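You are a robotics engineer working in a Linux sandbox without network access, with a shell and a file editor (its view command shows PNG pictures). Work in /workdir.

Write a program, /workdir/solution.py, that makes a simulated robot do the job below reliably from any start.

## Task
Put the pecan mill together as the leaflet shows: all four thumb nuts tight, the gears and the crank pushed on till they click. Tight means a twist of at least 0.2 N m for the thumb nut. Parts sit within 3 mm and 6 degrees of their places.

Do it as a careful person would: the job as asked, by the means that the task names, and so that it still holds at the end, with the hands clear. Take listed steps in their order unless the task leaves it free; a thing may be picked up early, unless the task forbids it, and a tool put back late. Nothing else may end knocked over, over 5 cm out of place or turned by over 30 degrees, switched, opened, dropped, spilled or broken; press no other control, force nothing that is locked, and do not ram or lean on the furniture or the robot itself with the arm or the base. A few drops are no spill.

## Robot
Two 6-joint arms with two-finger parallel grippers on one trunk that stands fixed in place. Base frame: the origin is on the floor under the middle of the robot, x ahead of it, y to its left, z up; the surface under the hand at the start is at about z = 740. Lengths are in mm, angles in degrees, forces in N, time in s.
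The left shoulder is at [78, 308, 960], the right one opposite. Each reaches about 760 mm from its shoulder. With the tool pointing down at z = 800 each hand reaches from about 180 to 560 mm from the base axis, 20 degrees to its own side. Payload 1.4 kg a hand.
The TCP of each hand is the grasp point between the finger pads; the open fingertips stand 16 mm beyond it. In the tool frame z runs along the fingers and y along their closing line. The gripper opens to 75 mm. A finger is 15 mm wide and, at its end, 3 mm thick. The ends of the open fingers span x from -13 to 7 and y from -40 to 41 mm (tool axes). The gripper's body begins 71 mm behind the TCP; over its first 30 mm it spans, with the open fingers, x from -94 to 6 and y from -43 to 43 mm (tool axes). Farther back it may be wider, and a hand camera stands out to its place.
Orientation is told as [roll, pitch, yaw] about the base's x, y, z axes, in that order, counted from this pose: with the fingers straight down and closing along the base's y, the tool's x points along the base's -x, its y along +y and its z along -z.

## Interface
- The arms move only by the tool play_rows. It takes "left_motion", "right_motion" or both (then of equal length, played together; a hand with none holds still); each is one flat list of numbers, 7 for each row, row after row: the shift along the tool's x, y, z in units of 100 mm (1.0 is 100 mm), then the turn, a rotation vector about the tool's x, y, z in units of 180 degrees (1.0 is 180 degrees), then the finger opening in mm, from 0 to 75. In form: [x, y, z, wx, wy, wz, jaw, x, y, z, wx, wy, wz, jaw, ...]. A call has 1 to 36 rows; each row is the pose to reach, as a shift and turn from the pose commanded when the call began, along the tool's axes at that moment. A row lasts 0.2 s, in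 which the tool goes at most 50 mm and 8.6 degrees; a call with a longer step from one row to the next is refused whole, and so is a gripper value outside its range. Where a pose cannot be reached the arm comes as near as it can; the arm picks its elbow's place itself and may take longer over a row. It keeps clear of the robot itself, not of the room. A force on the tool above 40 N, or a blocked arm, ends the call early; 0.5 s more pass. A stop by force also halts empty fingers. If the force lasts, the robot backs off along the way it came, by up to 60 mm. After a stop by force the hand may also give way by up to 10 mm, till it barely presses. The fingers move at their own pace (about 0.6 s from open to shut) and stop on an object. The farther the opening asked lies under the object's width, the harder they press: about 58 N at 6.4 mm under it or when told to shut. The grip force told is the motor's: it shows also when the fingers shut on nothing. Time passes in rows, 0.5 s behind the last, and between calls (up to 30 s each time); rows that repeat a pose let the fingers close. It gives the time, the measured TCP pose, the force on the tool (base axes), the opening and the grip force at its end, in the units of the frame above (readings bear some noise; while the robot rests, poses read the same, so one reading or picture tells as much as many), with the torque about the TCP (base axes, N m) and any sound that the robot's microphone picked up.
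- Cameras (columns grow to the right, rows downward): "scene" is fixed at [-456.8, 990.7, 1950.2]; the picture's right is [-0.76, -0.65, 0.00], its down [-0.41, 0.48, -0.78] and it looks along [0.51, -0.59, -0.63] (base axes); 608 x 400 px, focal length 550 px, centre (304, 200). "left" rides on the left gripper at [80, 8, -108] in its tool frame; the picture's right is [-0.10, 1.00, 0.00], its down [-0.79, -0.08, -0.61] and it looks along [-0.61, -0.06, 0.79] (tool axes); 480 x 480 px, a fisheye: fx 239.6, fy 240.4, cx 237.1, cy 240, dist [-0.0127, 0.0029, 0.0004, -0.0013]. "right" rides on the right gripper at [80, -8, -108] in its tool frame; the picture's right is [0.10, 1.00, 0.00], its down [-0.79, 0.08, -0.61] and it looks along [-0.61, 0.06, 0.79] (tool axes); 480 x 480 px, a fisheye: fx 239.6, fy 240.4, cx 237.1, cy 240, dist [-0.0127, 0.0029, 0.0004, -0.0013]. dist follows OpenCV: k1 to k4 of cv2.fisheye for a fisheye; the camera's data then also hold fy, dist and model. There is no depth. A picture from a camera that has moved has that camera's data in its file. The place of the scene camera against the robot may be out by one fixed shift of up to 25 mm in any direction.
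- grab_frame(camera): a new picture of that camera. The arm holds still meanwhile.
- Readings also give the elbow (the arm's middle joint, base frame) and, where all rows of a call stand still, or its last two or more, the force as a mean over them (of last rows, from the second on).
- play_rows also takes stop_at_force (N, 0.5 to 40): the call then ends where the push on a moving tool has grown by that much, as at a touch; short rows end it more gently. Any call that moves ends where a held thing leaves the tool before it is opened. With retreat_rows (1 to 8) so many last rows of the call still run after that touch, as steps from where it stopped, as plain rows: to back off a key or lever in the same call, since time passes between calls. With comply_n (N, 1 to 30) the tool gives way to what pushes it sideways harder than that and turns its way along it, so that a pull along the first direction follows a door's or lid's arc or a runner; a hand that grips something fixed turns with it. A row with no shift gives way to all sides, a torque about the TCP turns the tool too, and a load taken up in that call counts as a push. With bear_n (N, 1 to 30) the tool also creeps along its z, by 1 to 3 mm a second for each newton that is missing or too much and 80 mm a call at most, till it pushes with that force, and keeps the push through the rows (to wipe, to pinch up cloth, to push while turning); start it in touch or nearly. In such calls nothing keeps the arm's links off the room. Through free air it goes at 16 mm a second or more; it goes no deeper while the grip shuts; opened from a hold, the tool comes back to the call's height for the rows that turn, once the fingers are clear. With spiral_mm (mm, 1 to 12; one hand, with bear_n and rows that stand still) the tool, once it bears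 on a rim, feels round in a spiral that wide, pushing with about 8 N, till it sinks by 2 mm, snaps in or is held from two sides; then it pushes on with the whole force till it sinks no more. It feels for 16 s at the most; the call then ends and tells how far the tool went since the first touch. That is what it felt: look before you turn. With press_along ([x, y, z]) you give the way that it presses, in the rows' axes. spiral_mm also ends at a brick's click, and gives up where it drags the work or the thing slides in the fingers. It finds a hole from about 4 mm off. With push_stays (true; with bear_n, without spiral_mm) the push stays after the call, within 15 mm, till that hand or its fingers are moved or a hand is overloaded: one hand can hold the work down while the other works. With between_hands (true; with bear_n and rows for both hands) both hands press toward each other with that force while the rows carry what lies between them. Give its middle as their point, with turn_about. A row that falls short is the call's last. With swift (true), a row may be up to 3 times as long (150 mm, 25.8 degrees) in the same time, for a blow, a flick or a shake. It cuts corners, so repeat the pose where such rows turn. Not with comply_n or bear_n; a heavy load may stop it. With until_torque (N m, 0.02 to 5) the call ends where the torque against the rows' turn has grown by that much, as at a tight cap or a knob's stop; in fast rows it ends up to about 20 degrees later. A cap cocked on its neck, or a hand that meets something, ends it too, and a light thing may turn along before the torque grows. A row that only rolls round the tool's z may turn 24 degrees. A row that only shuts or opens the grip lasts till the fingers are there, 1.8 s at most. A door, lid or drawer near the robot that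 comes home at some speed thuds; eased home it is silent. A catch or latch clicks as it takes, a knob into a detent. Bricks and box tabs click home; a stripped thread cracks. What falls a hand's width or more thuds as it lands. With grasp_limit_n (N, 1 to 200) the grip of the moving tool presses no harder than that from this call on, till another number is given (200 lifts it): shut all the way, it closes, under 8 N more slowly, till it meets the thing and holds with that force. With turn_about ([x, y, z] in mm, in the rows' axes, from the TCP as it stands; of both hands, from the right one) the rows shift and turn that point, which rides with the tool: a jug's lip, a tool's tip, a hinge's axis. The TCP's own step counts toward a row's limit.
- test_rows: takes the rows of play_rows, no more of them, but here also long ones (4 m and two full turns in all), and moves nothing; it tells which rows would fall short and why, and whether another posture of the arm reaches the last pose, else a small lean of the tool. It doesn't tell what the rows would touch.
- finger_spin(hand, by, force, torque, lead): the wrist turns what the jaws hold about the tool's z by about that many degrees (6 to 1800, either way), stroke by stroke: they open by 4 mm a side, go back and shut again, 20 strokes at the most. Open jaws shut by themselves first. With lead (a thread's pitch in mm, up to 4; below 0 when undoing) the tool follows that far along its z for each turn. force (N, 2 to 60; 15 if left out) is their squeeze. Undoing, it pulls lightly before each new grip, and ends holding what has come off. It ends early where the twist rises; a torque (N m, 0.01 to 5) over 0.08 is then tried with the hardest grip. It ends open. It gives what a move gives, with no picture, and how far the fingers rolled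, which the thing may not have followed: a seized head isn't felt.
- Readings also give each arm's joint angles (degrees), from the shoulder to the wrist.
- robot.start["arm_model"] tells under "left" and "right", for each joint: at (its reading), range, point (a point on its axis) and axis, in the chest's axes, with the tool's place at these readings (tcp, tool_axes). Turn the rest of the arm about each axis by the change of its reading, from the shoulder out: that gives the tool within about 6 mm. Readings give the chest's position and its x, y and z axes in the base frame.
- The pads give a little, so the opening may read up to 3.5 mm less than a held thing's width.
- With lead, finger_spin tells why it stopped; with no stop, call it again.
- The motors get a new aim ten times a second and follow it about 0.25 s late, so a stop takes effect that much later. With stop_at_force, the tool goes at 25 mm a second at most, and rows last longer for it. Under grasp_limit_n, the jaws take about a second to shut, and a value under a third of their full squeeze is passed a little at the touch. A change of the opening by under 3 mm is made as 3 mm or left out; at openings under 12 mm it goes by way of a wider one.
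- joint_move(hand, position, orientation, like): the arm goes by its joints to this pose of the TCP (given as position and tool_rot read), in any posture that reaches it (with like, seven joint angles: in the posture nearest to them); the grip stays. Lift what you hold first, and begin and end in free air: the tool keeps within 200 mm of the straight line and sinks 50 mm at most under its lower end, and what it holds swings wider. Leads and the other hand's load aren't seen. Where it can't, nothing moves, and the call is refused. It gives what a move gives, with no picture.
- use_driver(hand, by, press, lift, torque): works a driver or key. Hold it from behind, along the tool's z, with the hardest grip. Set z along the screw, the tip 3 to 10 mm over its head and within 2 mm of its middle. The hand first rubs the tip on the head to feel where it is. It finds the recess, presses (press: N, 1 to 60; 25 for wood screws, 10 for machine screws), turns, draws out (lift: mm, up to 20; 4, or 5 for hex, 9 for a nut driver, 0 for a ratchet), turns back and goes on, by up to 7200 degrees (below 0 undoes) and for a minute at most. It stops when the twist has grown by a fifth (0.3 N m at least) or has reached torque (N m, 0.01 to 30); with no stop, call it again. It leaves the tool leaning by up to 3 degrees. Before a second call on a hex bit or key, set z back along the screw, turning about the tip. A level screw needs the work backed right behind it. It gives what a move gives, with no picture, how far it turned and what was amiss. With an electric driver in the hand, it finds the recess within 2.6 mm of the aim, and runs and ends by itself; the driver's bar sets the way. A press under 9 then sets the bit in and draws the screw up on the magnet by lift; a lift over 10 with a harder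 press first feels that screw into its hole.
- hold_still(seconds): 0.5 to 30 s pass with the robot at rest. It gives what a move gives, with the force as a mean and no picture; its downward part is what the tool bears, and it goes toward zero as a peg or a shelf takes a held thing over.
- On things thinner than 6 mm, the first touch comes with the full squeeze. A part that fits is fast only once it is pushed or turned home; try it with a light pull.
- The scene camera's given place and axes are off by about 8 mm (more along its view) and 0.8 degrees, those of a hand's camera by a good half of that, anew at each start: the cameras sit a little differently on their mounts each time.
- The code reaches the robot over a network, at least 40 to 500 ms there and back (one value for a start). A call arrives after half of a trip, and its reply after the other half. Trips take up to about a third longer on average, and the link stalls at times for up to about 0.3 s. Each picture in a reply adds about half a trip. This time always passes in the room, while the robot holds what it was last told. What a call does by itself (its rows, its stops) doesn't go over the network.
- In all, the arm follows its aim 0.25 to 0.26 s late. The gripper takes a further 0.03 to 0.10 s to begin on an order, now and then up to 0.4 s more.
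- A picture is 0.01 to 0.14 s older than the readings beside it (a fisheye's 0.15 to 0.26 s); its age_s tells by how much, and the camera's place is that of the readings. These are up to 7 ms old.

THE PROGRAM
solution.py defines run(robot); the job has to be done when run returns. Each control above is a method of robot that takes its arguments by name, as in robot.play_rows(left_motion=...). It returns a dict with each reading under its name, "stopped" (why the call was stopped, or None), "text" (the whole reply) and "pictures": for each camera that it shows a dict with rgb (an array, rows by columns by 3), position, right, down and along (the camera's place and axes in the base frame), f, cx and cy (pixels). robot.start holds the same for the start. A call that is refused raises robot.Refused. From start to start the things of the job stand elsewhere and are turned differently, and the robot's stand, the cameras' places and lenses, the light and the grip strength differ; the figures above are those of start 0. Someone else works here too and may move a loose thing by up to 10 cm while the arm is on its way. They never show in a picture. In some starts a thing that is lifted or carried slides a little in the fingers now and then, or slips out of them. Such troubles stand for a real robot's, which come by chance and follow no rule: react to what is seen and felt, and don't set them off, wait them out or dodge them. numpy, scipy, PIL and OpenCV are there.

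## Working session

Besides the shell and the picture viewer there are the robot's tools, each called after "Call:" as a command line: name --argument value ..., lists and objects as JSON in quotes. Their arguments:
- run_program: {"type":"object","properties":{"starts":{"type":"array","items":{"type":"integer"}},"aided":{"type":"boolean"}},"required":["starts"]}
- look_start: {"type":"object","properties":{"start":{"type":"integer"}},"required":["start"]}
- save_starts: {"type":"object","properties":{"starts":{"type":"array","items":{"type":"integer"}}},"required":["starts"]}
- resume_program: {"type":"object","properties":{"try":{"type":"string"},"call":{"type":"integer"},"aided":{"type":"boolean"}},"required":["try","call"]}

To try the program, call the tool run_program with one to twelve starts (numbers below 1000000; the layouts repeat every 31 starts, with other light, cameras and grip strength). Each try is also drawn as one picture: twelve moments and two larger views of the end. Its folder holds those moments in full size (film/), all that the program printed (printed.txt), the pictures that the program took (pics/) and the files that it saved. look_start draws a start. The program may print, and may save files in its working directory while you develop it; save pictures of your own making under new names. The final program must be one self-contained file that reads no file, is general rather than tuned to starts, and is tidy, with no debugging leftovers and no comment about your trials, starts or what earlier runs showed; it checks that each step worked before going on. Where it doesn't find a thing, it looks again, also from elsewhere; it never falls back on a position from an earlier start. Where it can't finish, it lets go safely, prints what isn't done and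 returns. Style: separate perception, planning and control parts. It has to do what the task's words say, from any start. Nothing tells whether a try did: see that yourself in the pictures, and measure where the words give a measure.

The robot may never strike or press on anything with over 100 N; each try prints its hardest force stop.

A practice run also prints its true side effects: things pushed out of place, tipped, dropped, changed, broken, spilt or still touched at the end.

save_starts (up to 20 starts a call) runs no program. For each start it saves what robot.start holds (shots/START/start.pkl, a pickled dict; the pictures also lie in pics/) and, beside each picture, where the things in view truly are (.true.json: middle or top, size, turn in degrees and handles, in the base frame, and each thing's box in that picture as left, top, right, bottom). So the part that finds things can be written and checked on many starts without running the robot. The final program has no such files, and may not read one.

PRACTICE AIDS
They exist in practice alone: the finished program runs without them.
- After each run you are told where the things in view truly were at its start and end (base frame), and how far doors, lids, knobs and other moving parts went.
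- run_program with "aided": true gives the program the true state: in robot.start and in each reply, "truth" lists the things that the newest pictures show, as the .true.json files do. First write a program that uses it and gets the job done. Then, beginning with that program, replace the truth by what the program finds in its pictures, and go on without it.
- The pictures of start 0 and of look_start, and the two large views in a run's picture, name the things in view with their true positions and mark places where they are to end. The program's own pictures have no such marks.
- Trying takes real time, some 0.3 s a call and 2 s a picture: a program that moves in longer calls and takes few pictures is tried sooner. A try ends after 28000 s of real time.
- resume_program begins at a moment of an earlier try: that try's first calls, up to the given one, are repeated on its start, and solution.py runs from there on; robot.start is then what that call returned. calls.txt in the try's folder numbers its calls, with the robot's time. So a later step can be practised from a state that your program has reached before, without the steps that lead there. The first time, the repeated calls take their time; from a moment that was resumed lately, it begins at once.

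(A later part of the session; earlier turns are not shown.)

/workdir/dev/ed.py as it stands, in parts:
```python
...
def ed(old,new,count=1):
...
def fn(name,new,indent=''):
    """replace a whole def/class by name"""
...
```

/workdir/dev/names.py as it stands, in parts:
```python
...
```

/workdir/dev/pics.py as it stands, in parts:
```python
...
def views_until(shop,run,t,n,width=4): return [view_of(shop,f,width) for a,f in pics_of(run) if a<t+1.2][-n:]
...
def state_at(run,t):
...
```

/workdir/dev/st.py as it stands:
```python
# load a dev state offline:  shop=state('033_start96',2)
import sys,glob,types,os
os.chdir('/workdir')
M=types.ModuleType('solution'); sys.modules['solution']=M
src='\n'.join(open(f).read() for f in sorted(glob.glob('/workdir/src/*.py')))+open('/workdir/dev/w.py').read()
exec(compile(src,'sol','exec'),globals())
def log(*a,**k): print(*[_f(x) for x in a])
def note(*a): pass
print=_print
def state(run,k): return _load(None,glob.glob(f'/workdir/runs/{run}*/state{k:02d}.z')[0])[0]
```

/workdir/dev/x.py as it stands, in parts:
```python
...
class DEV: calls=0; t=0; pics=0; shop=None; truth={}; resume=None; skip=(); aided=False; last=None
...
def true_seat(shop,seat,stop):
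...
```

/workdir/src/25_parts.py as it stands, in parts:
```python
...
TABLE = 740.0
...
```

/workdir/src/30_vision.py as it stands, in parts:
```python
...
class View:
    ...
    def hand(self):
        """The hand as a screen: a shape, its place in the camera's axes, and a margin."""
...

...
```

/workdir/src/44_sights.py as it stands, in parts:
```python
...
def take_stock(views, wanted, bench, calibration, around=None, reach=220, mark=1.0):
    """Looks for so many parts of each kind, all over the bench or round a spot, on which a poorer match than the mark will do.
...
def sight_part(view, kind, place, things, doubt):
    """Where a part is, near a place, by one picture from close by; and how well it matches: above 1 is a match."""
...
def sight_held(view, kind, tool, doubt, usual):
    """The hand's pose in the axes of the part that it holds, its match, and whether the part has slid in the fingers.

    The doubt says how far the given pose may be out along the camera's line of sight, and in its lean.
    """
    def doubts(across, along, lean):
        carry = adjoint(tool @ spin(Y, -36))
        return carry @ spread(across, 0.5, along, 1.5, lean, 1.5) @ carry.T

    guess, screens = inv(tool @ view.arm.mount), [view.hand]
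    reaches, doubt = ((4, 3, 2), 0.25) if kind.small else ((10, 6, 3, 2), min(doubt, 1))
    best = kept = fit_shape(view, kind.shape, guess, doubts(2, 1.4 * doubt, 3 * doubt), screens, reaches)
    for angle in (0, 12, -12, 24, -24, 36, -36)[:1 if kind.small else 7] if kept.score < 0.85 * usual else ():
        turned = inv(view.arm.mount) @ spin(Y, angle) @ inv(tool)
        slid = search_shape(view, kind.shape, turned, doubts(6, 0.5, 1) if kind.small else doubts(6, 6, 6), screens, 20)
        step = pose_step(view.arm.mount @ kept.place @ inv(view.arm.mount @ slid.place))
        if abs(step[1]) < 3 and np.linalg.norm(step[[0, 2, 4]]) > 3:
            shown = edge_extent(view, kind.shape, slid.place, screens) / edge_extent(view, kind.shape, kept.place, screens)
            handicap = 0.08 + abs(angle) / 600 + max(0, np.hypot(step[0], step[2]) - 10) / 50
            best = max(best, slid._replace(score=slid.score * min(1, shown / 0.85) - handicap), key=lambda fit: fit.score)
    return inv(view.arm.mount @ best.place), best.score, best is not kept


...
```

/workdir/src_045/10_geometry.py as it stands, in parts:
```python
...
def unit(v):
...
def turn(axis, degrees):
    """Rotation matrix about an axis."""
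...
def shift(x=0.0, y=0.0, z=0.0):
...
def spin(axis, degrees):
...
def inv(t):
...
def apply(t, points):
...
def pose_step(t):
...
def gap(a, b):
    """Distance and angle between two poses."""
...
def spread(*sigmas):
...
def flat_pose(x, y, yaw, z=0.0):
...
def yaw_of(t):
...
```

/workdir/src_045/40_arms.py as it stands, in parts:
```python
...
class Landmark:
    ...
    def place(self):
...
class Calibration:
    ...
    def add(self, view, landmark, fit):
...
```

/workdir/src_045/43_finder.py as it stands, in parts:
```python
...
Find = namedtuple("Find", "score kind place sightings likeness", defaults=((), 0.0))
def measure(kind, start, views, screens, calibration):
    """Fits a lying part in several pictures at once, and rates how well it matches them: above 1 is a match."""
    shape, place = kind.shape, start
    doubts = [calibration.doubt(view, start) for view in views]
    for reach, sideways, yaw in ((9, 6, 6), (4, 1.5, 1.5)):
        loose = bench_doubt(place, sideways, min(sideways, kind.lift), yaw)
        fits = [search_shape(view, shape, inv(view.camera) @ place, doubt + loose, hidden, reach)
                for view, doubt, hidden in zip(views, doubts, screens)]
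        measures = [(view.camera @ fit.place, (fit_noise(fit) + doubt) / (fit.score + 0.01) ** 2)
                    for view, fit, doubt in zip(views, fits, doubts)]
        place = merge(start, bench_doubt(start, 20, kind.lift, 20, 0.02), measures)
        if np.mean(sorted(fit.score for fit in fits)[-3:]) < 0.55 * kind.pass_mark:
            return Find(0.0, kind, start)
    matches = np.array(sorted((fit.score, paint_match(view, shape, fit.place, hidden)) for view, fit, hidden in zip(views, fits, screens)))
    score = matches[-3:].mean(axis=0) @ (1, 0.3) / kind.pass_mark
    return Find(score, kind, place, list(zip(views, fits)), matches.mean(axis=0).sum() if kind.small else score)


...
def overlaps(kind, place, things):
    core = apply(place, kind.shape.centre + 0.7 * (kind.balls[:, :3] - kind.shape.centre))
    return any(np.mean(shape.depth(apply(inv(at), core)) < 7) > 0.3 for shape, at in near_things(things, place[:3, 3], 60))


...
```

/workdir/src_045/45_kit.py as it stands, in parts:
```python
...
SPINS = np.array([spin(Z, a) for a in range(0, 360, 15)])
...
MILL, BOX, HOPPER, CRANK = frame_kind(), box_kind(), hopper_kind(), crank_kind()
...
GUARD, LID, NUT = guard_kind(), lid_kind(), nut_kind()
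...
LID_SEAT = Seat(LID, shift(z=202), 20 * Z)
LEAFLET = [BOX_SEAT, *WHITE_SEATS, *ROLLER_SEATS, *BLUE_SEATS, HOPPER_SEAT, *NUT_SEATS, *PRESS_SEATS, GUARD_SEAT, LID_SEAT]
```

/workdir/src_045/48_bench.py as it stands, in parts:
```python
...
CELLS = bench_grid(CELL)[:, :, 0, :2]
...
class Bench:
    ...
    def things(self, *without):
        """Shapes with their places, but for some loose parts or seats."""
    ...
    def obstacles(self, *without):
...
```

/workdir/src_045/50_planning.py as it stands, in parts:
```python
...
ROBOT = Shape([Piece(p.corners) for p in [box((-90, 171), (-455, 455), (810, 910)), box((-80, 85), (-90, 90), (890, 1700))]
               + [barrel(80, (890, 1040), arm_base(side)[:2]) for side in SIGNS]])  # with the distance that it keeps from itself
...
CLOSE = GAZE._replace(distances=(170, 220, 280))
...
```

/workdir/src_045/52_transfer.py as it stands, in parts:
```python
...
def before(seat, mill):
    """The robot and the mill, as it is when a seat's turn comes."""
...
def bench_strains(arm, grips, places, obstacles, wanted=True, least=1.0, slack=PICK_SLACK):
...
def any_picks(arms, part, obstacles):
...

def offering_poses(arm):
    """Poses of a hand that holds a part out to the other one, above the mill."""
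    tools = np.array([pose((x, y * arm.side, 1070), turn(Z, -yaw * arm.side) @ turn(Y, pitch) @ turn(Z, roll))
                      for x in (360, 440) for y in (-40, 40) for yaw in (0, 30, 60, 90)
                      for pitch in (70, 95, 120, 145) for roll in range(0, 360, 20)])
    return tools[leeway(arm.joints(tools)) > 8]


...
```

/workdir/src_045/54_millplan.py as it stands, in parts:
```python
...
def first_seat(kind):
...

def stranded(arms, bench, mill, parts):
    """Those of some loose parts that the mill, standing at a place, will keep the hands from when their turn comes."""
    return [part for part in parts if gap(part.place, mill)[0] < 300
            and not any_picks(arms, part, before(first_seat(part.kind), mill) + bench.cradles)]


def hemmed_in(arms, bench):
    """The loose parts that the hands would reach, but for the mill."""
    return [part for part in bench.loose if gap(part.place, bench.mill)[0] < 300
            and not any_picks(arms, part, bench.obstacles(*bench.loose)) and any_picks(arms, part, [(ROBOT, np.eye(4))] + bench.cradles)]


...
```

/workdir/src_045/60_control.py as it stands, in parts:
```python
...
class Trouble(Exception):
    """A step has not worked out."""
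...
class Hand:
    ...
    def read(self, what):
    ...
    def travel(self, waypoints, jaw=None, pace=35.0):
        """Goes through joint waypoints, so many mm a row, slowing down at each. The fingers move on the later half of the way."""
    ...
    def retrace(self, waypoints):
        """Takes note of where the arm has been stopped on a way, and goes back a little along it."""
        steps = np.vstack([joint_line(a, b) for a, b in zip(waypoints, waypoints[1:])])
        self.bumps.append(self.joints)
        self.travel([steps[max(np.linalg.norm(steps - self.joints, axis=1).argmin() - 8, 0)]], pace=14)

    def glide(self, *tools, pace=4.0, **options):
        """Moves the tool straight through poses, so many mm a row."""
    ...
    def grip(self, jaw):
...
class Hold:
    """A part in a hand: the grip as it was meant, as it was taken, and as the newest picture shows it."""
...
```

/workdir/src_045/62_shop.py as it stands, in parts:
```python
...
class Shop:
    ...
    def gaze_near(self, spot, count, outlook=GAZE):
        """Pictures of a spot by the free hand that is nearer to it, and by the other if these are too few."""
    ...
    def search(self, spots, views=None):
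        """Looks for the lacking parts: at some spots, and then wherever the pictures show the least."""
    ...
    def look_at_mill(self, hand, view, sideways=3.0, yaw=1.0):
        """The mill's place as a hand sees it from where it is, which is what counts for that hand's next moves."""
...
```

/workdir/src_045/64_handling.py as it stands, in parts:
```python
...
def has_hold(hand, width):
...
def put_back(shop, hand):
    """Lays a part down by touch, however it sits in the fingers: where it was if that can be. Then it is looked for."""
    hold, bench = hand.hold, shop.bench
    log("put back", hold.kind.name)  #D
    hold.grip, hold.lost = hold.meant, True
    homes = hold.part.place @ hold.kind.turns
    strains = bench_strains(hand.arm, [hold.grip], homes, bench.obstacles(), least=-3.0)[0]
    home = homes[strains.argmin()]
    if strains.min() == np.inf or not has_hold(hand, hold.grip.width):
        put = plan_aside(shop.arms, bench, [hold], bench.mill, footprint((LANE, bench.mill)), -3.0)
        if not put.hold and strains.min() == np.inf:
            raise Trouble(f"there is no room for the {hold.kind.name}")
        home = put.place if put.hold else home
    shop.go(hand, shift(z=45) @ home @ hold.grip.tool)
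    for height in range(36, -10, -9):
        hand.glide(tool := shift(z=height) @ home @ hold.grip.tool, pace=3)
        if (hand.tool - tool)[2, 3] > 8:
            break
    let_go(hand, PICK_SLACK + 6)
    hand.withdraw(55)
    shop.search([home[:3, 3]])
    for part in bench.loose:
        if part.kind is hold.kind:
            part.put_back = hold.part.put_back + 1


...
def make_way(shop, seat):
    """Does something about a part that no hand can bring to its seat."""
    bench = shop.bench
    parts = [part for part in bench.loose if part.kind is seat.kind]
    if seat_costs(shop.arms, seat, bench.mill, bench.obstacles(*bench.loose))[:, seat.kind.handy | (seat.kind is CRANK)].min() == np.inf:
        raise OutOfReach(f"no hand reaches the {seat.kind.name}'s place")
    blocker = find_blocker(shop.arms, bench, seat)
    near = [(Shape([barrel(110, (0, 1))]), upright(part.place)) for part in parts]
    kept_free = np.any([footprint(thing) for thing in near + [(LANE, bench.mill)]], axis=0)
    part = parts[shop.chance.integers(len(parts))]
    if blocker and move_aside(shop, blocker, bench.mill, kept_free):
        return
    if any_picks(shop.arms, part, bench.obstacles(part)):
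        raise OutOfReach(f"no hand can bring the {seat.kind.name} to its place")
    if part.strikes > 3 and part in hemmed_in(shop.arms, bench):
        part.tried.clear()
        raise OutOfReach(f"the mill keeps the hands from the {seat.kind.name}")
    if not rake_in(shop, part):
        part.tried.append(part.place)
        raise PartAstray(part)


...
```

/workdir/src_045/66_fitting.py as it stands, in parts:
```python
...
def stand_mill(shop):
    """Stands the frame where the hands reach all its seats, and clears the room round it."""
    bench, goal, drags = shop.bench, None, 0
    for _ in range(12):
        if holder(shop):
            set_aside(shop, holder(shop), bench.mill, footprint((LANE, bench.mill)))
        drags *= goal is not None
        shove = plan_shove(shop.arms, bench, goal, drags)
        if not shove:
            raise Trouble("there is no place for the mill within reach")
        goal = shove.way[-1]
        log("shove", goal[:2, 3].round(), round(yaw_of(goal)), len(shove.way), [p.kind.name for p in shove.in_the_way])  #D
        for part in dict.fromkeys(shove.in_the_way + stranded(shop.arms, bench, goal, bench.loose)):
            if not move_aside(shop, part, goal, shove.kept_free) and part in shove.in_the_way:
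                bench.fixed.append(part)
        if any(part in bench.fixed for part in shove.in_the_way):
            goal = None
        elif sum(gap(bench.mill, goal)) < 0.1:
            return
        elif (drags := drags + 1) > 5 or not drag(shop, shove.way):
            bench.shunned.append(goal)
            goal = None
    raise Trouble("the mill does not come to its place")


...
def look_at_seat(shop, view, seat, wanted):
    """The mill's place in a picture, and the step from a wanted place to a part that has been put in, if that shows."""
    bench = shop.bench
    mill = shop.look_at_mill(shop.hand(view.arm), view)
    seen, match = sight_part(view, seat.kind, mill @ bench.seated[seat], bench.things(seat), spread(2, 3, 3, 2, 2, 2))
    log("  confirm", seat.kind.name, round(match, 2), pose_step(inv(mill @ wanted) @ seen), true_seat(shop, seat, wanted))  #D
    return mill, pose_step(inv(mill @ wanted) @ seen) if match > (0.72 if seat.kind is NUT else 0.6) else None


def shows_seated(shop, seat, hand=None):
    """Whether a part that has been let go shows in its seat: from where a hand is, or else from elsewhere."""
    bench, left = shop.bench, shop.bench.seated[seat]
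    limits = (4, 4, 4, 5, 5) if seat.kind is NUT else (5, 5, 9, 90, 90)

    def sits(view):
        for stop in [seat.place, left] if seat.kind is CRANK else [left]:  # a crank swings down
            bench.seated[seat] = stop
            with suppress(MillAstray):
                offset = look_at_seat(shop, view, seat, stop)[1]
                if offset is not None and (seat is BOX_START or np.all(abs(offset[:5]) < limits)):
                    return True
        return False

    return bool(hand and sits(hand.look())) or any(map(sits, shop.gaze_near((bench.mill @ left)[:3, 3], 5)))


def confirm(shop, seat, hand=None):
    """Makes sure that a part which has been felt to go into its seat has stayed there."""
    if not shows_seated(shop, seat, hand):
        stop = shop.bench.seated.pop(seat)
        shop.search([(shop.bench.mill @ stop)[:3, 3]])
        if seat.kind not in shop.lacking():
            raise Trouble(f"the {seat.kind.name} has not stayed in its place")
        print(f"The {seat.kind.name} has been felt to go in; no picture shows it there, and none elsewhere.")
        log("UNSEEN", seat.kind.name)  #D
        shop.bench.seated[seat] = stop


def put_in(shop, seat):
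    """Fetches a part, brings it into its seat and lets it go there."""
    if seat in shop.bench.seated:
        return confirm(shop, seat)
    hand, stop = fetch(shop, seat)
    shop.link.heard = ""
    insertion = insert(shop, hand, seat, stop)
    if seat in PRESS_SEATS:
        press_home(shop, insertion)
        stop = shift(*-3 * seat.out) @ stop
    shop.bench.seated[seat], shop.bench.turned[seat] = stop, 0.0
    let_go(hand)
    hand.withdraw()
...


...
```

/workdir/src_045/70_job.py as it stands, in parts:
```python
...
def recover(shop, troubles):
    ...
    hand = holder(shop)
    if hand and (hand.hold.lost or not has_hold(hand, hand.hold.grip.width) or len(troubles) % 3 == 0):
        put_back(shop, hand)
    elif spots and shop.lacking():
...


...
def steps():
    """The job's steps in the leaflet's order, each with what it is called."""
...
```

```bash
cd /workdir; grep -n "" runs/045_start172/log.txt | awk '$2>=1150 && $2<=1420' | cut -c1-220 | head -60; cat dev/w.py | head -120
```

```text
297: 1208   inspect 4 [[[642.7 54.8 753.1] [9.5 3.1 0.0] 1.09] [[642.5 57.6 753.0] [9.5 3.2 0.0] 1.04]] [[[487.0 114.0 903.0] 128.0 0] [[314.0 -309.0 748.0] -87.0 0] [[474.0 -227.0 748.0] -33.0 0] [[653.0 55.0 752.0] -72
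298: 1208 search 0 3 [[thumb nut [643.0 55.0 753.0] 1.09]] doubtful []
299: 1208 take thumb nut [472.0 -223.0 740.0] -1 cost 2.1 jaw 40 z [0.3 0.6 -0.8]
300: 1222   see thumb nut 1.14 [2.0 1.5 0.1 0.0 0.0 -0.0]
301: 1224   see thumb nut 1.13 [0.8 0.2 0.3 0.2 -0.1 -0.0]
302: 1229   touch 4.0 1.3 [-4.9 -0.7] [0.4 0.8 -0.4]
303: 1231   see again 1.13 [-0.2 -0.9 -0.0]
304: 1237   shut [-0.0 -0.8 -0.5 0.1 -0.0 -0.2] w 25.7
305: 1239   held 0.9  [-0.2 0.0 -1.1 0.1 0.0 -0.1] w 25.7
306: 1239 insert thumb nut right z [0.5 0.4 -0.8]
307: 1243   STOP right at [53.5 19.6 96.5 25.9 98.4 6.5] rows [5.0 29.5 111.4 15.3 60.6 -49.9] [56.7 18.3 94.4 27.2 100.9 10.2] [stopped in row 16 (right hand): the held thing left the tool; the commanded pose is now the
308: 1244   anchor right [0.0 0.0 0.0 0.1 -0.0 0.0] [-0.1 0.0 -0.0 0.2 -0.2 -0.1]
309: 1244 TROUBLE the right arm stopped: stopped in row 16 (right hand): the held thing left the tool; the commanded pose is now the measured one @put_in>insert>go>travel>follow>play
310: 1269 search 0 3 [] doubtful []
311: 1330 search 1 9 [] doubtful []
# dev wrapper
import pickle,time,traceback,glob,io,sys
np.set_printoptions(precision=1,suppress=True,linewidth=250)
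class DEV: calls=0; t=0; pics=0; shop=None; truth={}; resume=None; skip=(); aided=False; last=None
class DevStop(BaseException): pass
def count_call(reply):
    DEV.calls+=1
    if reply: DEV.t=reply['time']; DEV.t0=getattr(DEV,'t0',DEV.t)
    if reply and DEV.t-DEV.t0>getattr(DEV,'limit',2700): raise DevStop('time')
def _f(x):
    if isinstance(x,(list,tuple)): return '['+' '.join(_f(y) for y in x)+']'
    if isinstance(x,np.ndarray): return '['+' '.join(f'{v:.1f}' for v in x.ravel())+']'
    return str(x)
def log(*a,trace=False):
    s=f'{DEV.t:5.0f} '+' '.join(_f(x) for x in a)
    if trace: s+=' @'+'>'.join(f.name for f in traceback.extract_tb(sys.exc_info()[2])[1:])
    open('log.txt','a').write(s+'\n')
    if a[0]=='TROUBLE':
        DEV.troubles=getattr(DEV,'troubles',0)+1
        if DEV.troubles>getattr(DEV,'patience',9): raise DevStop('troubles')
def note(v,tag,*items):
    im=cv2.resize(np.clip(v.rgb[:,:,::-1]*1.15,0,255).astype(np.uint8),None,fx=2,fy=2,interpolation=cv2.INTER_CUBIC)
    for k,it in enumerate(items):
        p,t=visible_edges(v,it[0],it[1],it[2] if len(it)>2 else ())
        for u,w in (v.project(apply(it[1],p))+.5)*2-.5: cv2.circle(im,(int(u*8),int(w*8)),5,[(0,255,0),(255,255,0),(255,0,255)][k%3],-1,cv2.LINE_AA,3)
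    cv2.putText(im,f'{DEV.t:.0f} {tag}',(5,25),0,.8,(255,255,255),2); cv2.imwrite(f'n{DEV.t:04.0f}_{DEV.pics:03d}.jpg',im,[1,80]); DEV.pics+=1
def _truth(shop,names):
    if not DEV.aided: return []
    DEV.calls+=1; t=shop.link.robot.grab_frame(camera='scene')['truth']; t=t['things'] if isinstance(t,dict) else t
    return [x for x in t if any(n in x['name'] for n in names)]
def true_mill_now(shop): return [(t['centre'],t['yaw'],t['tilt']) for t in _truth(shop,['mill frame'])]
def true_seat(shop,seat,stop):
    T=_truth(shop,['mill frame',seat.kind.name]); f=[t for t in T if 'frame' in t['name']]
    if not f: return ''
    W=flat_pose(*f[0]['centre'][:2],f[0]['yaw'],740)@shift(0,4,0); want=apply(stop,seat.kind.shape.centre)
    c=[(apply(inv(W),t['centre']),round(wrap(t['yaw']-f[0]['yaw'])),t['tilt'],t['foot_top_z']) for t in T if t is not f[0]]
    return ['TRUE',min(c,key=lambda c:np.linalg.norm(c[0]-want))] if c else ''
def true_all(shop,kind): return [(t['centre'],t['yaw'],t['tilt']) for t in _truth(shop,[kind.name])]
def true_nut(shop,seat): return true_seat(shop,seat,seat.place)
def _named():
    G=globals(); N={n:v for n,v in G.items() if isinstance(v,(Kind,Seat,Shape))}
    for k,s in enumerate(LEAFLET): N[f'L{k}']=s
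    for n,v in list(N.items()):
        if isinstance(v,Kind): N[n+'.shape']=v.shape
    N.update({n:v for n,v in G.items() if isinstance(v,type)and v.__module__==Kind.__module__}); return N
def _save(shop,k):
    ids={id(v):n for n,v in _named().items()}; ids[id(shop.link.robot)]='robot'
    class P(pickle.Pickler):
        def persistent_id(s,o): return ids.get(id(o))
    r=shop.link.reply; shop.link.reply={k:v for k,v in r.items() if k not in('pictures','truth')}
    import zlib; b=io.BytesIO(); P(b).dump((shop,DEV.calls)); open(f'state{k:02d}.z','wb').write(zlib.compress(b.getvalue(),1)); shop.link.reply=r
def _load(robot,fn):
    import zlib; N=_named(); N['robot']=robot
    class U(pickle.Unpickler):
        def persistent_load(s,n): return N[n]
    return U(io.BytesIO(zlib.decompress(open(fn,'rb').read()))).load()
def dev_begin(robot,shop,left):
    DEV.aided='truth' in robot.start; DEV.n=len(left)
    if DEV.resume:
        run_,k=DEV.resume; shop,DEV.calls=_load(robot,glob.glob(f'/workdir/runs/{run_}*/state{k:02d}.z')[0]); left=left[k:]
    return shop,left
def dev_step(shop,left):
    while left[0][1].__name__ in DEV.skip and len(left)>1: left.pop(0)
    if DEV.n-len(left)==2 and getattr(DEV,'drops',0) and int(abs(sum(shop.link.robot.start['left_position']))*10)%DEV.drops==0: dev_drops(shop)
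    k=DEV.n-len(left); log('STEP',k,left[0][0],'calls',DEV.calls,'cpu',round(time.process_time()))
    if k: _save(shop,k)
    if k==getattr(DEV,'until',99): dev_end(shop); raise Trouble('dev stop')
def dev_drops(shop):
    b=shop.bench; _print('DROPTEST')
    for kind in (NUT,BLACK_GEAR,GUARD,NUT):
        try:
            cand=[(any_picks(shop.arms,p,b.obstacles(p)+b.clutter),p) for p in b.loose if p.kind is kind and p.place[2,2]>.99]
            holds=min((h for h,p in cand if h),key=lambda h:h[0].cost,default=None)
            if not holds: continue
            hand=take(shop,holds[0]); room=b.room([],footprint((LANE,b.mill))); ok=(CELLS[...,0]>300)&(CELLS[...,0]<560)&(abs(CELLS[...,1]-250*hand.side)<220)
            spot=CELLS[np.unravel_index((room*ok).argmax(),room.shape)]
            T=np.array([flat_pose(*spot,y,TABLE+95)@spin(X,a)@hand.hold.grip.tool for a in (110,80,60) for y in range(0,360,20)])
            s=strain(hand.arm,T[:,None],OPEN,b.obstacles()+b.clutter,8)+np.arange(len(T))//18*3
            if s.min()<np.inf: shop.go(hand,T[s.argmin()])
            log('DROP',kind.name,spot,s.argmin()//18); hand.grip(hand.width+15); hand.hold=None; hand.play([hand.aim]*8); log('  fell',true_all(shop,kind))
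            shop.search([hand.tool[:3,3]])
        except Trouble as e:
            log('DROPTROUBLE',e)
            with suppress(Trouble): recover(shop,[e])
def dev_attempt(shop,left):
    try: attempt(shop,*left[0][1:])
    except Trouble as e:
        log('FAILED',left[0][0],e); _print('FAILED',left[0][0],str(e)[:80]); DEV.troubles=0; DEV.failed=getattr(DEV,'failed',0)+1
        if DEV.failed>2 or not shop.bench: raise
    left.pop(0); return True
def dev_end(shop):
    import resource; log('END cpu',round(time.process_time()),'MB',resource.getrusage(0).ru_maxrss//1024)
_print=print
def print(*a):
    if not str(a[0]).startswith('Trying'): _print(str(a[0])[:(160 if not str(a[0]).startswith(' ') else 700)])
_Shop=Shop; _run=run
def run(robot):
    global Shop
    if DEV.resume:
        i=Shop.__init__; Shop.__init__=lambda s,r:None
    try: _run(robot)
    except DevStop as e: log('DEVSTOP',e); print('DEVSTOP',e); dev_end(None)
    except Exception: log('CRASH',traceback.format_exc()); print(traceback.format_exc()[-600:])
```

```bash
cd /workdir; cat > /tmp/e2.py <<'EOF'
exec(open('/workdir/dev/ed.py').read())
ed('''    return inv(view.arm.mount @ best.place), best.score, best is not kept''',
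'''    seen = inv(view.arm.mount @ best.place)
    return seen, best.score, best is not kept and np.linalg.norm(pose_step(inv(tool) @ seen)[[0, 2, 4]]) > 3''')
# lid
ed('''    return mill, pose_step(inv(mill @ wanted) @ seen) if match > (0.72 if seat.kind is NUT else 0.6) else None''',
'''    return mill, pose_step(inv(mill @ wanted) @ seen) if match > {NUT: 0.72, LID: 0.98}.get(seat.kind, 0.6) else None''')
ed('''    limits = (4, 4, 4, 5, 5) if seat.kind is NUT else (5, 5, 9, 90, 90)''',
'''    limits = {NUT: (4, 4, 4, 5, 5), LID: (3, 3, 3, 3, 3)}.get(seat.kind, (5, 5, 9, 90, 90))''')
ed('''def confirm(shop, seat, hand=None):''','''def lies_askew(shop, seat):
    """Whether a part shows on the mill near its seat. If so, it is noted as a loose part."""
    bench = shop.bench
    for view in shop.gaze_near((bench.mill @ seat.place)[:3, 3], 5, CLOSE):
        mill = shop.look_at_mill(shop.hand(view.arm), view)
        seen, match = max((sight_part(view, seat.kind, mill @ seat.place @ turned, bench.things(), spread(10, 10, 4, 6, 6, 8))
                           for turned in SPINS[:6]), key=lambda sight: sight[1])
        log("  askew", round(match, 2), pose_step(inv(mill @ seat.place) @ seen), true_seat(shop, seat, seat.place))  #D
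        if match > 1.05:
            bench.add(seat.kind, bench.mill @ inv(mill) @ seen)
            return True
    return False


def confirm(shop, seat, hand=None):''')
ed('''        stop = shop.bench.seated.pop(seat)
        shop.search([(shop.bench.mill @ stop)[:3, 3]])
''','''        stop = shop.bench.seated.pop(seat)
        if seat is LID_SEAT and lies_askew(shop, seat):
            raise Trouble("the lid lies askew on the hopper")
        shop.search([(shop.bench.mill @ stop)[:3, 3]])
''')
ed('''    shop.bench.seated[seat], shop.bench.turned[seat] = stop, 0.0
''','''    dev_askew(shop, hand, seat)  #D
    shop.bench.seated[seat], shop.bench.turned[seat] = stop, 0.0
''')
ed('''def dev_attempt(shop,left):''','''def dev_askew(shop,hand,seat):
    k=int(abs(sum(shop.link.robot.start['left_position']))*10)
    if seat is LID_SEAT and getattr(DEV,'askew',0) and k%DEV.askew==0:
        DEV.askew=0; step=(4,8,14)[k//7%3]*turn(Z,k*37%360)@X; here=hand.tool; log('ASKEWTEST',step)
        hand.glide(shift(z=14)@here,shift(*step+14*Z)@here,shift(*step+6*Z)@here,pace=3)
def dev_attempt(shop,left):''')
# bumps
ed('''        self.bumps.append(self.joints)
        self.travel([steps[max(np.linalg.norm(steps - self.joints, axis=1).argmin() - 8, 0)]], pace=14)''',
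'''        reached = np.linalg.norm(steps - self.joints, axis=1).argmin()
        self.bumps += [self.joints, steps[reached]]
        self.travel([steps[max(reached - 8, 0)]], pace=14)''')
ed('''    if hand and (hand.hold.lost or not has_hold(hand, hand.hold.grip.width) or len(troubles) % 3 == 0):
        put_back(shop, hand)''','''    if hand and len(troubles) % 3 == 0:
        bench.spurned.append((hand.arm, hand.hold.meant))
        hand.hold.lost = True
    if hand and (hand.hold.lost or not has_hold(hand, hand.hold.grip.width)):
        put_back(shop, hand)''')
# stranded
fn('stranded','''
def stranded(arms, bench, mill, parts):
    """Those of some loose parts that the mill, standing at a place or a little nearer, will keep the hands from in their turn."""
    def kept_from(part):
        last = [first_seat(part.kind), *[seat for seat in LEAFLET if seat.kind is part.kind is not BOX]][-1]
        nearer = shift(*12 * unit((part.place - mill)[:3, 3] * (1, 1, 0))) @ mill
        return not any_picks(arms, part, before(last, nearer) + bench.cradles)

    return [part for part in parts if gap(part.place, mill)[0] < 300 and kept_from(part)]
''')
ed('''    if part.strikes > 3 and part in hemmed_in(shop.arms, bench):''','''    if part.strikes > 3 and (part in hemmed_in(shop.arms, bench) or part.strikes > 5 and gap(part.place, bench.mill)[0] < 200):''')
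EOF
python3 /tmp/e2.py
cat > /tmp/t3.py <<'EOF'
exec(open('/workdir/dev/st.py').read())
for k in (1,2):
    shop=state('045_start168',k); b=shop.bench
    for mill in ([flat_pose(495,75,-75,TABLE)] if k==1 else [b.mill]):
        print(k,mill[:2,3],yaw_of(mill),[(p.kind.name,p.place[:2,3].round()) for p in stranded(shop.arms,b,mill,b.loose)])
        for p in b.loose:
            if gap(p.place,mill)[0]<300:
                a=any_picks(shop.arms,p,before(first_seat(p.kind),mill)+b.cradles); f=any_picks(shop.arms,p,[(ROBOT,np.eye(4))]+b.cradles)
                print('  ',p.kind.name,p.place[:2,3].round(),len(a),a and round(a[0].cost,1),f and round(f[0].cost,1))
EOF
OMP_NUM_THREADS=1 python3 /tmp/t3.py; grep "shove\|STEP [12] " runs/045_start168/log.txt | head
```

```text
1 [495.  75.] -74.999999999925 [('thumb nut', array([611.,  36.])), ('thumb nut', array([617.,  92.]))]
   black gear [362. 104.] 12 1.2 1.1
   hopper [ 587. -164.] 14 0.4 0.4
   silver roller [733. 234.] 1 3.8 2.7
   crank [388. -31.] 8 2.9 2.9
   thumb nut [367. 188.] 18 1.6 1.4
   catch box [396. 285.] 19 0.6 0.6
   thumb nut [611.  36.] 0 [] 1.8
   thumb nut [617.  92.] 1 5.7 1.8
2 [489.9  77.6] -73.3657444984461 [('thumb nut', array([611.,  36.]))]
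   hopper [ 587. -164.] 14 0.4 0.4
   silver roller [733. 234.] 1 3.4 2.7
   crank [388. -31.] 8 2.9 2.9
   thumb nut [367. 188.] 18 1.6 1.4
   catch box [396. 285.] 19 0.6 0.6
   thumb nut [611.  36.] 0 [] 1.8
   thumb nut [617.  92.] 2 7.7 1.8
   black gear [448. -96.] 15 1.2 1.2
  235 STEP 1 standing the frame within reach calls 75 cpu 25
  235 shove [495.0 75.0] -75 5 [black gear]
  352 shove [490.0 78.0] -73 2 []
  352 STEP 2 putting the catch box in calls 122 cpu 70
```

```bash
cd /workdir; cat > /tmp/e3.py <<'EOF'
exec(open('/workdir/dev/ed.py').read())
fn('stranded','''
def stranded(arms, bench, mill, parts, margin=12.0):
    """Those of some loose parts that the mill, standing at a place or a margin nearer, will keep the hands from in their turn."""
    def kept_from(part):
        last = [first_seat(part.kind), *[seat for seat in LEAFLET if seat.kind is part.kind is not BOX]][-1]
        nearer = shift(*margin * unit((part.place - mill)[:3, 3] * (1, 1, 0))) @ mill
        return not any_picks(arms, part, before(last, nearer) + bench.cradles)

    return [part for part in parts if gap(part.place, mill)[0] < 300 and kept_from(part)]
''')
fn('hemmed_in','''
def hemmed_in(arms, bench):
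    """The loose parts that the hands would reach, but for the mill."""
    return [part for part in stranded(arms, bench, bench.mill, bench.loose, 0.0) if any_picks(arms, part, [(ROBOT, np.eye(4))] + bench.cradles)]
''')
ed('''    bench, goal, drags = shop.bench, None, 0
    for _ in range(12):''','''    bench, goal, drags, reconsidered = shop.bench, None, 0, False
    for _ in range(16):''')
ed('''        elif sum(gap(bench.mill, goal)) < 0.1:
            return
''','''        elif sum(gap(bench.mill, goal)) < 0.1:
            if reconsidered or not hemmed_in(shop.arms, bench):
                return
            goal, reconsidered = None, True
''')
# finder
ed('''core)) < 7) > 0.3''','''core)) < (3 if kind.small else 7)) > 0.3''')
ed('''    return Find(score, kind, place, list(zip(views, fits)), matches.mean(axis=0).sum() if kind.small else score)''',
'''    likeness = matches.mean(axis=0).sum() if kind.small else score * sum(fit.count for fit in fits) ** (0.25 * (kind is BOX))
    return Find(score, kind, place, list(zip(views, fits)), likeness)''')
EOF
python3 /tmp/e3.py
cat > /tmp/t4.py <<'EOF'
exec(open('/workdir/dev/pics.py').read())
run='045_start175'; shop=state(run,2); b=shop.bench; b.loose=[p for p in b.loose if p.kind is not BOX]; b.handled.add(BOX)
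_m=measure
def measure(*a):
    f=_m(*a); print('   ',f.place[:3,3].round(),f.place[:3,2].round(1),round(f.score,2),round(f.likeness,2),[x.count for _,x in f.sightings]); return f
views=views_until(shop,run,434,5)
print([(f.place[:3,3],f.place[:3,2],f.score) for f in take_stock(views,{BOX:1},b,shop.calibration,np.array([570,397,760.]),70)[0]])
run='045_start172'
for k in range(11,16):
    shop=state(run,k); print(k,len([s for s in shop.bench.seated if s.kind is NUT]),[p.place[:2,3].round() for p in shop.bench.loose if p.kind is NUT])
shop=state_at(run,1244); b=shop.bench; b.handled.add(NUT)
b.loose=[p for p in b.loose if p.kind is not NUT or gap(p.place,shift(314,-309,740))[0]<30]
views=views_until(shop,run,1330,9)
F=take_stock(views,{NUT:1},b,shop.calibration,np.array([330,0,760.]),120)[0]
print([(f.place[:3,3],f.place[:3,2],f.score) for f in F])
for f in F:
    b.add(NUT,f.place); p=b.loose[-1]; print([(round(x.cost,1)) for x in any_picks(shop.arms,p,b.obstacles(p))])
EOF
OMP_NUM_THREADS=1 python3 /tmp/t4.py
```

```text
    [570. 399. 740.] [ 0. -0.  1.] 1.31 8.49 [396, 249, 328, 374, 404]
    [569. 399. 784.] [ 0.  0. -1.] 1.38 7.98 [253, 172, 215, 260, 213]
[(array([569.6, 398.6, 739.9]), array([ 0., -0.,  1.]), np.float64(1.381224819327438))]
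11 0 [array([ 314., -308.]), array([ 323., -174.]), array([ 568., -194.]), array([ 472., -223.])]
12 1 [array([ 314., -308.]), array([ 568., -194.]), array([ 472., -223.])]
13 1 [array([ 314., -308.]), array([ 568., -194.]), array([ 472., -223.])]
14 2 [array([642.,  58.])]
15 2 [array([642.,  58.])]
    [327. -16. 743.] [ 0.1 -0.6  0.8] 1.0 1.4 [62, 65, 64, 61]
    [327. -25. 757.] [ 0.  0. -1.] 0.82 1.21 [61, 41, 46, 42]
    [336. -21. 743.] [-0.5 -0.3  0.8] 0.75 1.12 [57, 66, 59, 58]
    [321. -24. 743.] [0.6 0.  0.8] 0.77 1.17 [72, 55, 59, 60]
    [333. -28. 743.] [-0.3  0.5  0.8] 0.0 0.0 []
    [333. -32. 753.] [-0.3  0.9  0. ] 0.0 0.0 []
    [322. -22. 753.] [ 1.  -0.2  0. ] 0.0 0.0 []
    [309.  91. 743.] [0.5 0.2 0.8] 0.0 0.0 []
[(array([327.1, -16. , 743.5]), array([ 0.1, -0.6,  0.8]), np.float64(1.004269965764369))]
[np.float64(2.3), np.float64(2.5), np.float64(2.7), np.float64(2.8), np.float64(3.0), np.float64(3.9)]
```

```bash
cd /workdir; cat > /tmp/e4.py <<'EOF'
exec(open('/workdir/dev/ed.py').read())
ed('''def offering_poses(arm):''','''def plan_drop(hold, bench):
    """A place at which a held part just meets the bench, for want of one in which it can lie; or None."""
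    shape, room = hold.kind.shape, bench.room()[::8, ::8]
    leans = SPINS[::3] @ spin(Y, 160) @ inv(hold.grip.tool)
    height = TABLE - min(apply(leans[0], shape.corners)[:, 2].min(), -18)
    spots = CELLS[::8, ::8][room >= min(shape.radius + 25, 0.8 * room.max())]
    places = np.concatenate([shift(*spot, height) @ leans for spot in spots])
    strains = bench_strains(hold.arm, [hold.grip], places, bench.obstacles(), least=-1.0)[0]
    return places[strains.argmin()] if strains.min() < np.inf else None


def offering_poses(arm):''')
ed('''        if not put.hold and strains.min() == np.inf:
            raise Trouble(f"there is no room for the {hold.kind.name}")
        home = put.place if put.hold else home
''','''        home = put.place if put.hold else home if strains.min() < np.inf else plan_drop(hold, bench)
        if home is None:
            raise Trouble(f"there is no room for the {hold.kind.name}")
''')
EOF
python3 /tmp/e4.py
cat > /tmp/t5.py <<'EOF'
exec(open('/workdir/dev/st.py').read())
import time
shop=state('045_start175',2); b=shop.bench
for p in b.loose:
    for g in p.kind.grips[::len(p.kind.grips)//3]:
        h=Hold(shop.arms[0],p,g,np.zeros(6)); t=time.time(); r=plan_drop(h,b)
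        print(p.kind.name,None if r is None else (r@g.tool)[:3,3].round(),round(time.time()-t,1),end='; ')
    print()
EOF
OMP_NUM_THREADS=1 python3 /tmp/t5.py; python3 dev/names.py; time OMP_NUM_THREADS=1 J=2 python3 dev/dry.py $(seq 64 85) 2>&1 | cut -c1-220
```

```text
blue bearing [484. 464. 766.] 0.0; blue bearing [484. 464. 821.] 0.0; blue bearing [484. 464. 758.] 0.0; blue bearing [484. 464. 774.] 0.0; 
blue bearing [484. 464. 766.] 0.0; blue bearing [484. 464. 821.] 0.0; blue bearing [484. 464. 758.] 0.0; blue bearing [484. 464. 774.] 0.0; 
brass gear [452. 432. 769.] 0.0; brass gear [452. 432. 776.] 0.0; brass gear [452. 432. 769.] 0.0; brass gear [452. 432. 766.] 0.0; 
black gear [452. 432. 769.] 0.0; black gear [452. 432. 776.] 0.0; black gear [452. 432. 769.] 0.0; black gear [452. 432. 766.] 0.0; 
hopper [516. 464. 839.] 0.0; hopper [516. 464. 818.] 0.0; hopper [516. 464. 877.] 0.0; 
hopper lid [516. 464. 791.] 0.0; hopper lid [516. 464. 793.] 0.0; hopper lid [516. 464. 799.] 0.0; hopper lid [516. 464. 799.] 0.0; 
black roller [516. 464. 779.] 0.0; black roller [516. 464. 813.] 0.0; black roller [516. 464. 769.] 0.0; black roller [516. 464. 764.] 0.0; 
silver roller [516. 464. 779.] 0.0; silver roller [516. 464. 830.] 0.0; silver roller [516. 464. 769.] 0.0; 
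crank [484. 464. 764.] 0.0; crank [484. 464. 797.] 0.0; crank [484. 464. 768.] 0.0; crank [484. 464. 760.] 0.0; 
finger guard [484. 464. 759.] 0.0; finger guard [484. 464. 784.] 0.0; finger guard [484. 464. 797.] 0.0; finger guard [484. 464. 793.] 0.0; 
thumb nut [452. 432. 758.] 0.1; thumb nut [452. 432. 762.] 0.1; thumb nut [452. 432. 761.] 0.1; thumb nut [452. 432. 758.] 0.1; 
thumb nut [452. 432. 758.] 0.1; thumb nut [452. 432. 762.] 0.1; thumb nut [452. 432. 761.] 0.1; thumb nut [452. 432. 758.] 0.1; 
thumb nut [452. 432. 758.] 0.1; thumb nut [452. 432. 762.] 0.1; thumb nut [452. 432. 761.] 0.1; thumb nut [452. 432. 758.] 0.1; 
thumb nut [452. 432. 758.] 0.1; thumb nut [452. 432. 762.] 0.1; thumb nut [452. 432. 761.] 0.1; thumb nut [452. 432. 758.] 0.1; 
catch box [516. 464. 782.] 0.0; catch box [516. 464. 779.] 0.0; catch box [516. 464. 779.] 0.0; catch box [516. 464. 859.] 0.0; 
white bearing [484. 464. 766.] 0.0; white bearing [484. 464. 819.] 0.0; white bearing [484. 464. 759.] 0.0; white bearing [484. 464. 764.] 0.0; 
white bearing [484. 464. 766.] 0.0; white bearing [484. 464. 819.] 0.0; white bearing [484. 464. 759.] 0.0; white bearing [484. 464. 764.] 0.0; 
undefined set()
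unused {None, '_Shop', 'persistent_load', 'truth', 'persistent_id', '_'}
65 FAIL take 4 meet 0 drag 1 rake 0 t23 ['CRASH  attempt(s,step,*args)\n         ~~~~~~~^^^^^^^^^^^^^^\n  File "sol", line 3391, in attempt\n  File "/workdir/dev/dry.py", line 34, in put_in\n    def put_in(shop,seat): sh
64 FAIL take 1 meet 0 drag 1 rake 0 t30 ['CRASH  attempt(s,step,*args)\n         ~~~~~~~^^^^^^^^^^^^^^\n  File "sol", line 3391, in attempt\n  File "/workdir/dev/dry.py", line 34, in put_in\n    def put_in(shop,seat): sh
66 FAIL take 4 meet 0 drag 1 rake 0 t20 ['CRASH  attempt(s,step,*args)\n         ~~~~~~~^^^^^^^^^^^^^^\n  File "sol", line 3391, in attempt\n  File "/workdir/dev/dry.py", line 34, in put_in\n    def put_in(shop,seat): sh
67 FAIL take 2 meet 0 drag 1 rake 0 t18 ['CRASH  attempt(s,step,*args)\n         ~~~~~~~^^^^^^^^^^^^^^\n  File "sol", line 3391, in attempt\n  File "/workdir/dev/dry.py", line 34, in put_in\n    def put_in(shop,seat): sh
69 FAIL take 4 meet 0 drag 1 rake 0 t14 ['CRASH  attempt(s,step,*args)\n         ~~~~~~~^^^^^^^^^^^^^^\n  File "sol", line 3391, in attempt\n  File "/workdir/dev/dry.py", line 34, in put_in\n    def put_in(shop,seat): sh
68 FAIL take 3 meet 0 drag 1 rake 0 t23 ['CRASH  attempt(s,step,*args)\n         ~~~~~~~^^^^^^^^^^^^^^\n  File "sol", line 3391, in attempt\n  File "/workdir/dev/dry.py", line 34, in put_in\n    def put_in(shop,seat): sh
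71 FAIL take 8 meet 0 drag 1 rake 0 t21 ['CRASH  attempt(s,step,*args)\n         ~~~~~~~^^^^^^^^^^^^^^\n  File "sol", line 3391, in attempt\n  File "/workdir/dev/dry.py", line 34, in put_in\n    def put_in(shop,seat): sh
72 FAIL take 4 meet 0 drag 1 rake 0 t19 ['CRASH  attempt(s,step,*args)\n         ~~~~~~~^^^^^^^^^^^^^^\n  File "sol", line 3391, in attempt\n  File "/workdir/dev/dry.py", line 34, in put_in\n    def put_in(shop,seat): sh
73 FAIL take 4 meet 0 drag 1 rake 0 t19 ['CRASH  attempt(s,step,*args)\n         ~~~~~~~^^^^^^^^^^^^^^\n  File "sol", line 3391, in attempt\n  File "/workdir/dev/dry.py", line 34, in put_in\n    def put_in(shop,seat): sh
74 FAIL take 5 meet 0 drag 1 rake 0 t19 ['CRASH  attempt(s,step,*args)\n         ~~~~~~~^^^^^^^^^^^^^^\n  File "sol", line 3391, in attempt\n  File "/workdir/dev/dry.py", line 34, in put_in\n    def put_in(shop,seat): sh
75 FAIL take 2 meet 0 drag 2 rake 0 t23 ['LACK thumb nut', 'CRASH  attempt(s,step,*args)\n         ~~~~~~~^^^^^^^^^^^^^^\n  File "sol", line 3391, in attempt\n  File "/workdir/dev/dry.py", line 34, in put_in\n    def put
76 FAIL take 3 meet 0 drag 2 rake 0 t15 ['CRASH  attempt(s,step,*args)\n         ~~~~~~~^^^^^^^^^^^^^^\n  File "sol", line 3391, in attempt\n  File "/workdir/dev/dry.py", line 34, in put_in\n    def put_in(shop,seat): sh
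77 FAIL take 5 meet 0 drag 1 rake 0 t23 ['CRASH  attempt(s,step,*args)\n         ~~~~~~~^^^^^^^^^^^^^^\n  File "sol", line 3391, in attempt\n  File "/workdir/dev/dry.py", line 34, in put_in\n    def put_in(shop,seat): sh
78 FAIL take 8 meet 0 drag 1 rake 0 t34 ['CRASH  attempt(s,step,*args)\n         ~~~~~~~^^^^^^^^^^^^^^\n  File "sol", line 3391, in attempt\n  File "/workdir/dev/dry.py", line 34, in put_in\n    def put_in(shop,seat): sh
79 FAIL take 1 meet 0 drag 1 rake 0 t14 ['CRASH  attempt(s,step,*args)\n         ~~~~~~~^^^^^^^^^^^^^^\n  File "sol", line 3391, in attempt\n  File "/workdir/dev/dry.py", line 34, in put_in\n    def put_in(shop,seat): sh
80 FAIL take 1 meet 0 drag 1 rake 0 t14 ['CRASH  attempt(s,step,*args)\n         ~~~~~~~^^^^^^^^^^^^^^\n  File "sol", line 3391, in attempt\n  File "/workdir/dev/dry.py", line 34, in put_in\n    def put_in(shop,seat): sh
70 FAIL take 6 meet 0 drag 2 rake 0 t221 ['CRASH  attempt(s,step,*args)\n         ~~~~~~~^^^^^^^^^^^^^^\n  File "sol", line 3391, in attempt\n  File "/workdir/dev/dry.py", line 34, in put_in\n    def put_in(shop,seat): s
81 FAIL take 5 meet 0 drag 1 rake 0 t20 ['CRASH  attempt(s,step,*args)\n         ~~~~~~~^^^^^^^^^^^^^^\n  File "sol", line 3391, in attempt\n  File "/workdir/dev/dry.py", line 34, in put_in\n    def put_in(shop,seat): sh
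82 FAIL take 3 meet 0 drag 1 rake 0 t13 ['CRASH  attempt(s,step,*args)\n         ~~~~~~~^^^^^^^^^^^^^^\n  File "sol", line 3391, in attempt\n  File "/workdir/dev/dry.py", line 34, in put_in\n    def put_in(shop,seat): sh
83 FAIL take 1 meet 0 drag 1 rake 0 t12 ['CRASH  attempt(s,step,*args)\n         ~~~~~~~^^^^^^^^^^^^^^\n  File "sol", line 3391, in attempt\n  File "/workdir/dev/dry.py", line 34, in put_in\n    def put_in(shop,seat): sh
85 FAIL take 1 meet 0 drag 1 rake 0 t11 ['CRASH  attempt(s,step,*args)\n         ~~~~~~~^^^^^^^^^^^^^^\n  File "sol", line 3391, in attempt\n  File "/workdir/dev/dry.py", line 34, in put_in\n    def put_in(shop,seat): sh
84 FAIL take 2 meet 0 drag 1 rake 0 t39 ['LACK thumb nut', 'CRASH  attempt(s,step,*args)\n         ~~~~~~~^^^^^^^^^^^^^^\n  File "sol", line 3391, in attempt\n  File "/workdir/dev/dry.py", line 34, in put_in\n    def put
real	5m41.083s
user	10m42.092s
sys	0m7.152s
```

```bash
cd /workdir; cat dev/dry.py | cut -c1-260; grep "^\|" /dev/null; ls data | head -50 | tr '\n' ' '
```

```text
# kinematic dry run of the real control flow with perfect perception:  dry.py [n...]
exec(open('/workdir/dev/st.py').read())
import pickle
K={k.name:k for k in KIT}; OUT=[]; RNG=np.random.default_rng(int(os.environ.get('SEED',0)))
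def log(*a,trace=False):
    if a[0] in('take','lay','hand over','rake','shove','drag','put back','TROUBLE','insert','FAILED'): OUT.append(' '.join(_f(x) for x in a[:5 if a[0] in('shove','take') else 3 if a[0] in ('lay','rake') else 2]).replace('.0',''))
    if a[0]=='  braces' and a[1]==0: OUT.append('NOBRACE')
def print(*a): pass
class L:
    heard=''; clicked=False
class FH(Hand):
    def __init__(s,name,arm): s.name,s.side,s.jaw,s.hold,s.arm=name,SIDES[name],OPEN,None,arm; s.aim=s.goal=s.j=PARK.copy(); s.trim=np.zeros(6); s.bumps=[]; s.lookouts=[]; s.adrift=False; s.w=OPEN; s.stop=6
    joints=property(lambda s:s.j); width=property(lambda s:s.w)
    def read(s,w): return np.zeros(3)
    def play(s,aims,jaw=None):
        s.j=s.aim=np.clip(s.goal,LIMITS[:,0],LIMITS[:,1])
        if jaw is not None: s.jaw=float(np.ravel(jaw)[-1]); s.w=s.jaw or s.stop
    def look(s): return types.SimpleNamespace(arm=s.arm)
def sight_part(view,kind,place,things,doubt): return place,1.3
_seize=seize
def seize(hand,pick,tool): hand.stop=pick.grip.width; m=_seize(hand,pick,tool); return m+np.r_[RNG.normal(0,1.2,3),0,RNG.normal(0,1),0]
def feel_down(shop,pick,tool,rel): return tool
def check_hold(hand,view): return False
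def look_from_aside(*a): pass
def confirm(*a): pass
def look_at_seat(shop,view,seat,wanted): return shop.bench.mill,pose_step(inv(wanted)@shop.bench.seated[seat])
Shop.look_at_mill=lambda s,h,v,a=3,b=1: s.bench.mill@(flat_pose(*RNG.normal(0,2.5,2),RNG.normal(0,1.5)) if a==8 else shift(*RNG.normal(0,1.5,3)))
Insertion.feel_in=lambda s:(s.move_to(0),True)[1]; Insertion.is_captive=lambda s:True
def press_against(shop,ins,brace):
    h=shop.other(ins.hand)
    if brace is not None: grasp_mill(shop,h,brace,BRACE_JAW); h.release(BRACE_JAW)
    shop.link.clicked=True
_put=put_in
def put_in(shop,seat): shop.link.clicked=False; _put(shop,seat)
Strokes.run_down=lambda s:setattr(s,'turned',6.5); Strokes.tighten=lambda s:True
_rake=plan_rake; PEND=[]
def plan_rake(arms,b,part):
    r=_rake(arms,b,part)
    if r: PEND.append((part.kind,shift(*.8*r.step)@part.place))
    return r
_pb=put_back
def put_back(shop,hand): PEND.append((hand.hold.kind,hand.hold.part.place)); _pb(shop,hand)
_rec=recover
def recover(shop,c):
    t=c[-1]
    if isinstance(t,PartAstray): PEND.append((t.part.kind,t.part.place))
    _rec(shop,c)
def _search(s,spots,views=None):
    while PEND:
        k,p=PEND.pop()
        if k in s.lacking(): s.bench.add(k,p)
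Shop.search=_search
def true_seat(*a): return ''
def one(n):
    A,M,P,B=pickle.load(open(f'/workdir/data/full{n}.pkl','rb')); arms=[Arm(s,a[0]) for s,a in zip((1,-1),A)]
    for a,(mo,e) in zip(arms,A): a.errors=e
    b=Bench(M)
    for k,pl in P: b.add(K[k],pl)
    b.chart(B>.5); OUT.clear(); PEND.clear()
    for k,c in b.lacking().items():
        OUT.append(f'LACK {k.name}')
    s=object.__new__(Shop); s.link=L(); s.hands=[FH(nm,a) for nm,a in zip(SIDES,arms)]; s.arms=arms; s.bench=b; s.chance=np.random.default_rng(0)
    s.calibration=types.SimpleNamespace(doubt=lambda v,p:0); t=time.process_time(); fails=0
    for name,step,*args in list(steps())[1:]:
        if step in(put_in,screw_down) and args[0] not in b.seated and args[0].kind in s.lacking() and not any(p.kind is args[0].kind for p in b.loose): b.seated[args[0]]=args[0].place; continue
        try: attempt(s,step,*args)
        except Trouble as e:
            log('FAILED',name); fails+=1; break
        except Exception: OUT.append('CRASH '+traceback.format_exc()[-400:]); fails+=1; break
    open(f'/workdir/data/dry{n}.txt','w').write('\n'.join(OUT)); c=lambda w:sum(o.startswith(w) for o in OUT)
    _print(n,'FAIL'*fails,f"take {c('take')} meet {c('hand over')} drag {c('drag')} rake {c('rake')} t{time.process_time()-t:.0f}",[o[8:60] if o[0]=='T' else o for o in OUT if o.startswith(('TROUBLE','FAILED','CRASH','NOBRACE','LACK'))][:6],flush=True)
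if __name__=='__main__':
    import multiprocessing as mp
    with mp.Pool(int(os.environ.get('J',2))) as p: p.map(one,[int(a) for a in sys.argv[1:]] or range(62,93),1)
62.pkl 63.pkl 64.pkl 65.pkl 66.pkl 67.pkl 68.pkl 69.pkl 70.pkl 71.pkl 72.pkl 73.pkl 74.pkl 75.pkl 76.pkl 77.pkl 78.pkl 79.pkl 80.pkl 81.pkl 82.pkl 83.pkl 84.pkl 85.pkl 86.pkl 87.pkl 88.pkl 89.pkl 90.pkl 91.pkl 92.pkl 93.pkl 94.pkl cal64.pkl cal65.pkl cal66.pkl cal67.pkl cal68.pkl cal69.pkl cal70.pkl cal71.pkl cal72.pkl cal73.pkl cal74.pkl cal75.pkl cal76.pkl cal77.pkl cal78.pkl cal79.pkl cal80.pkl 
```

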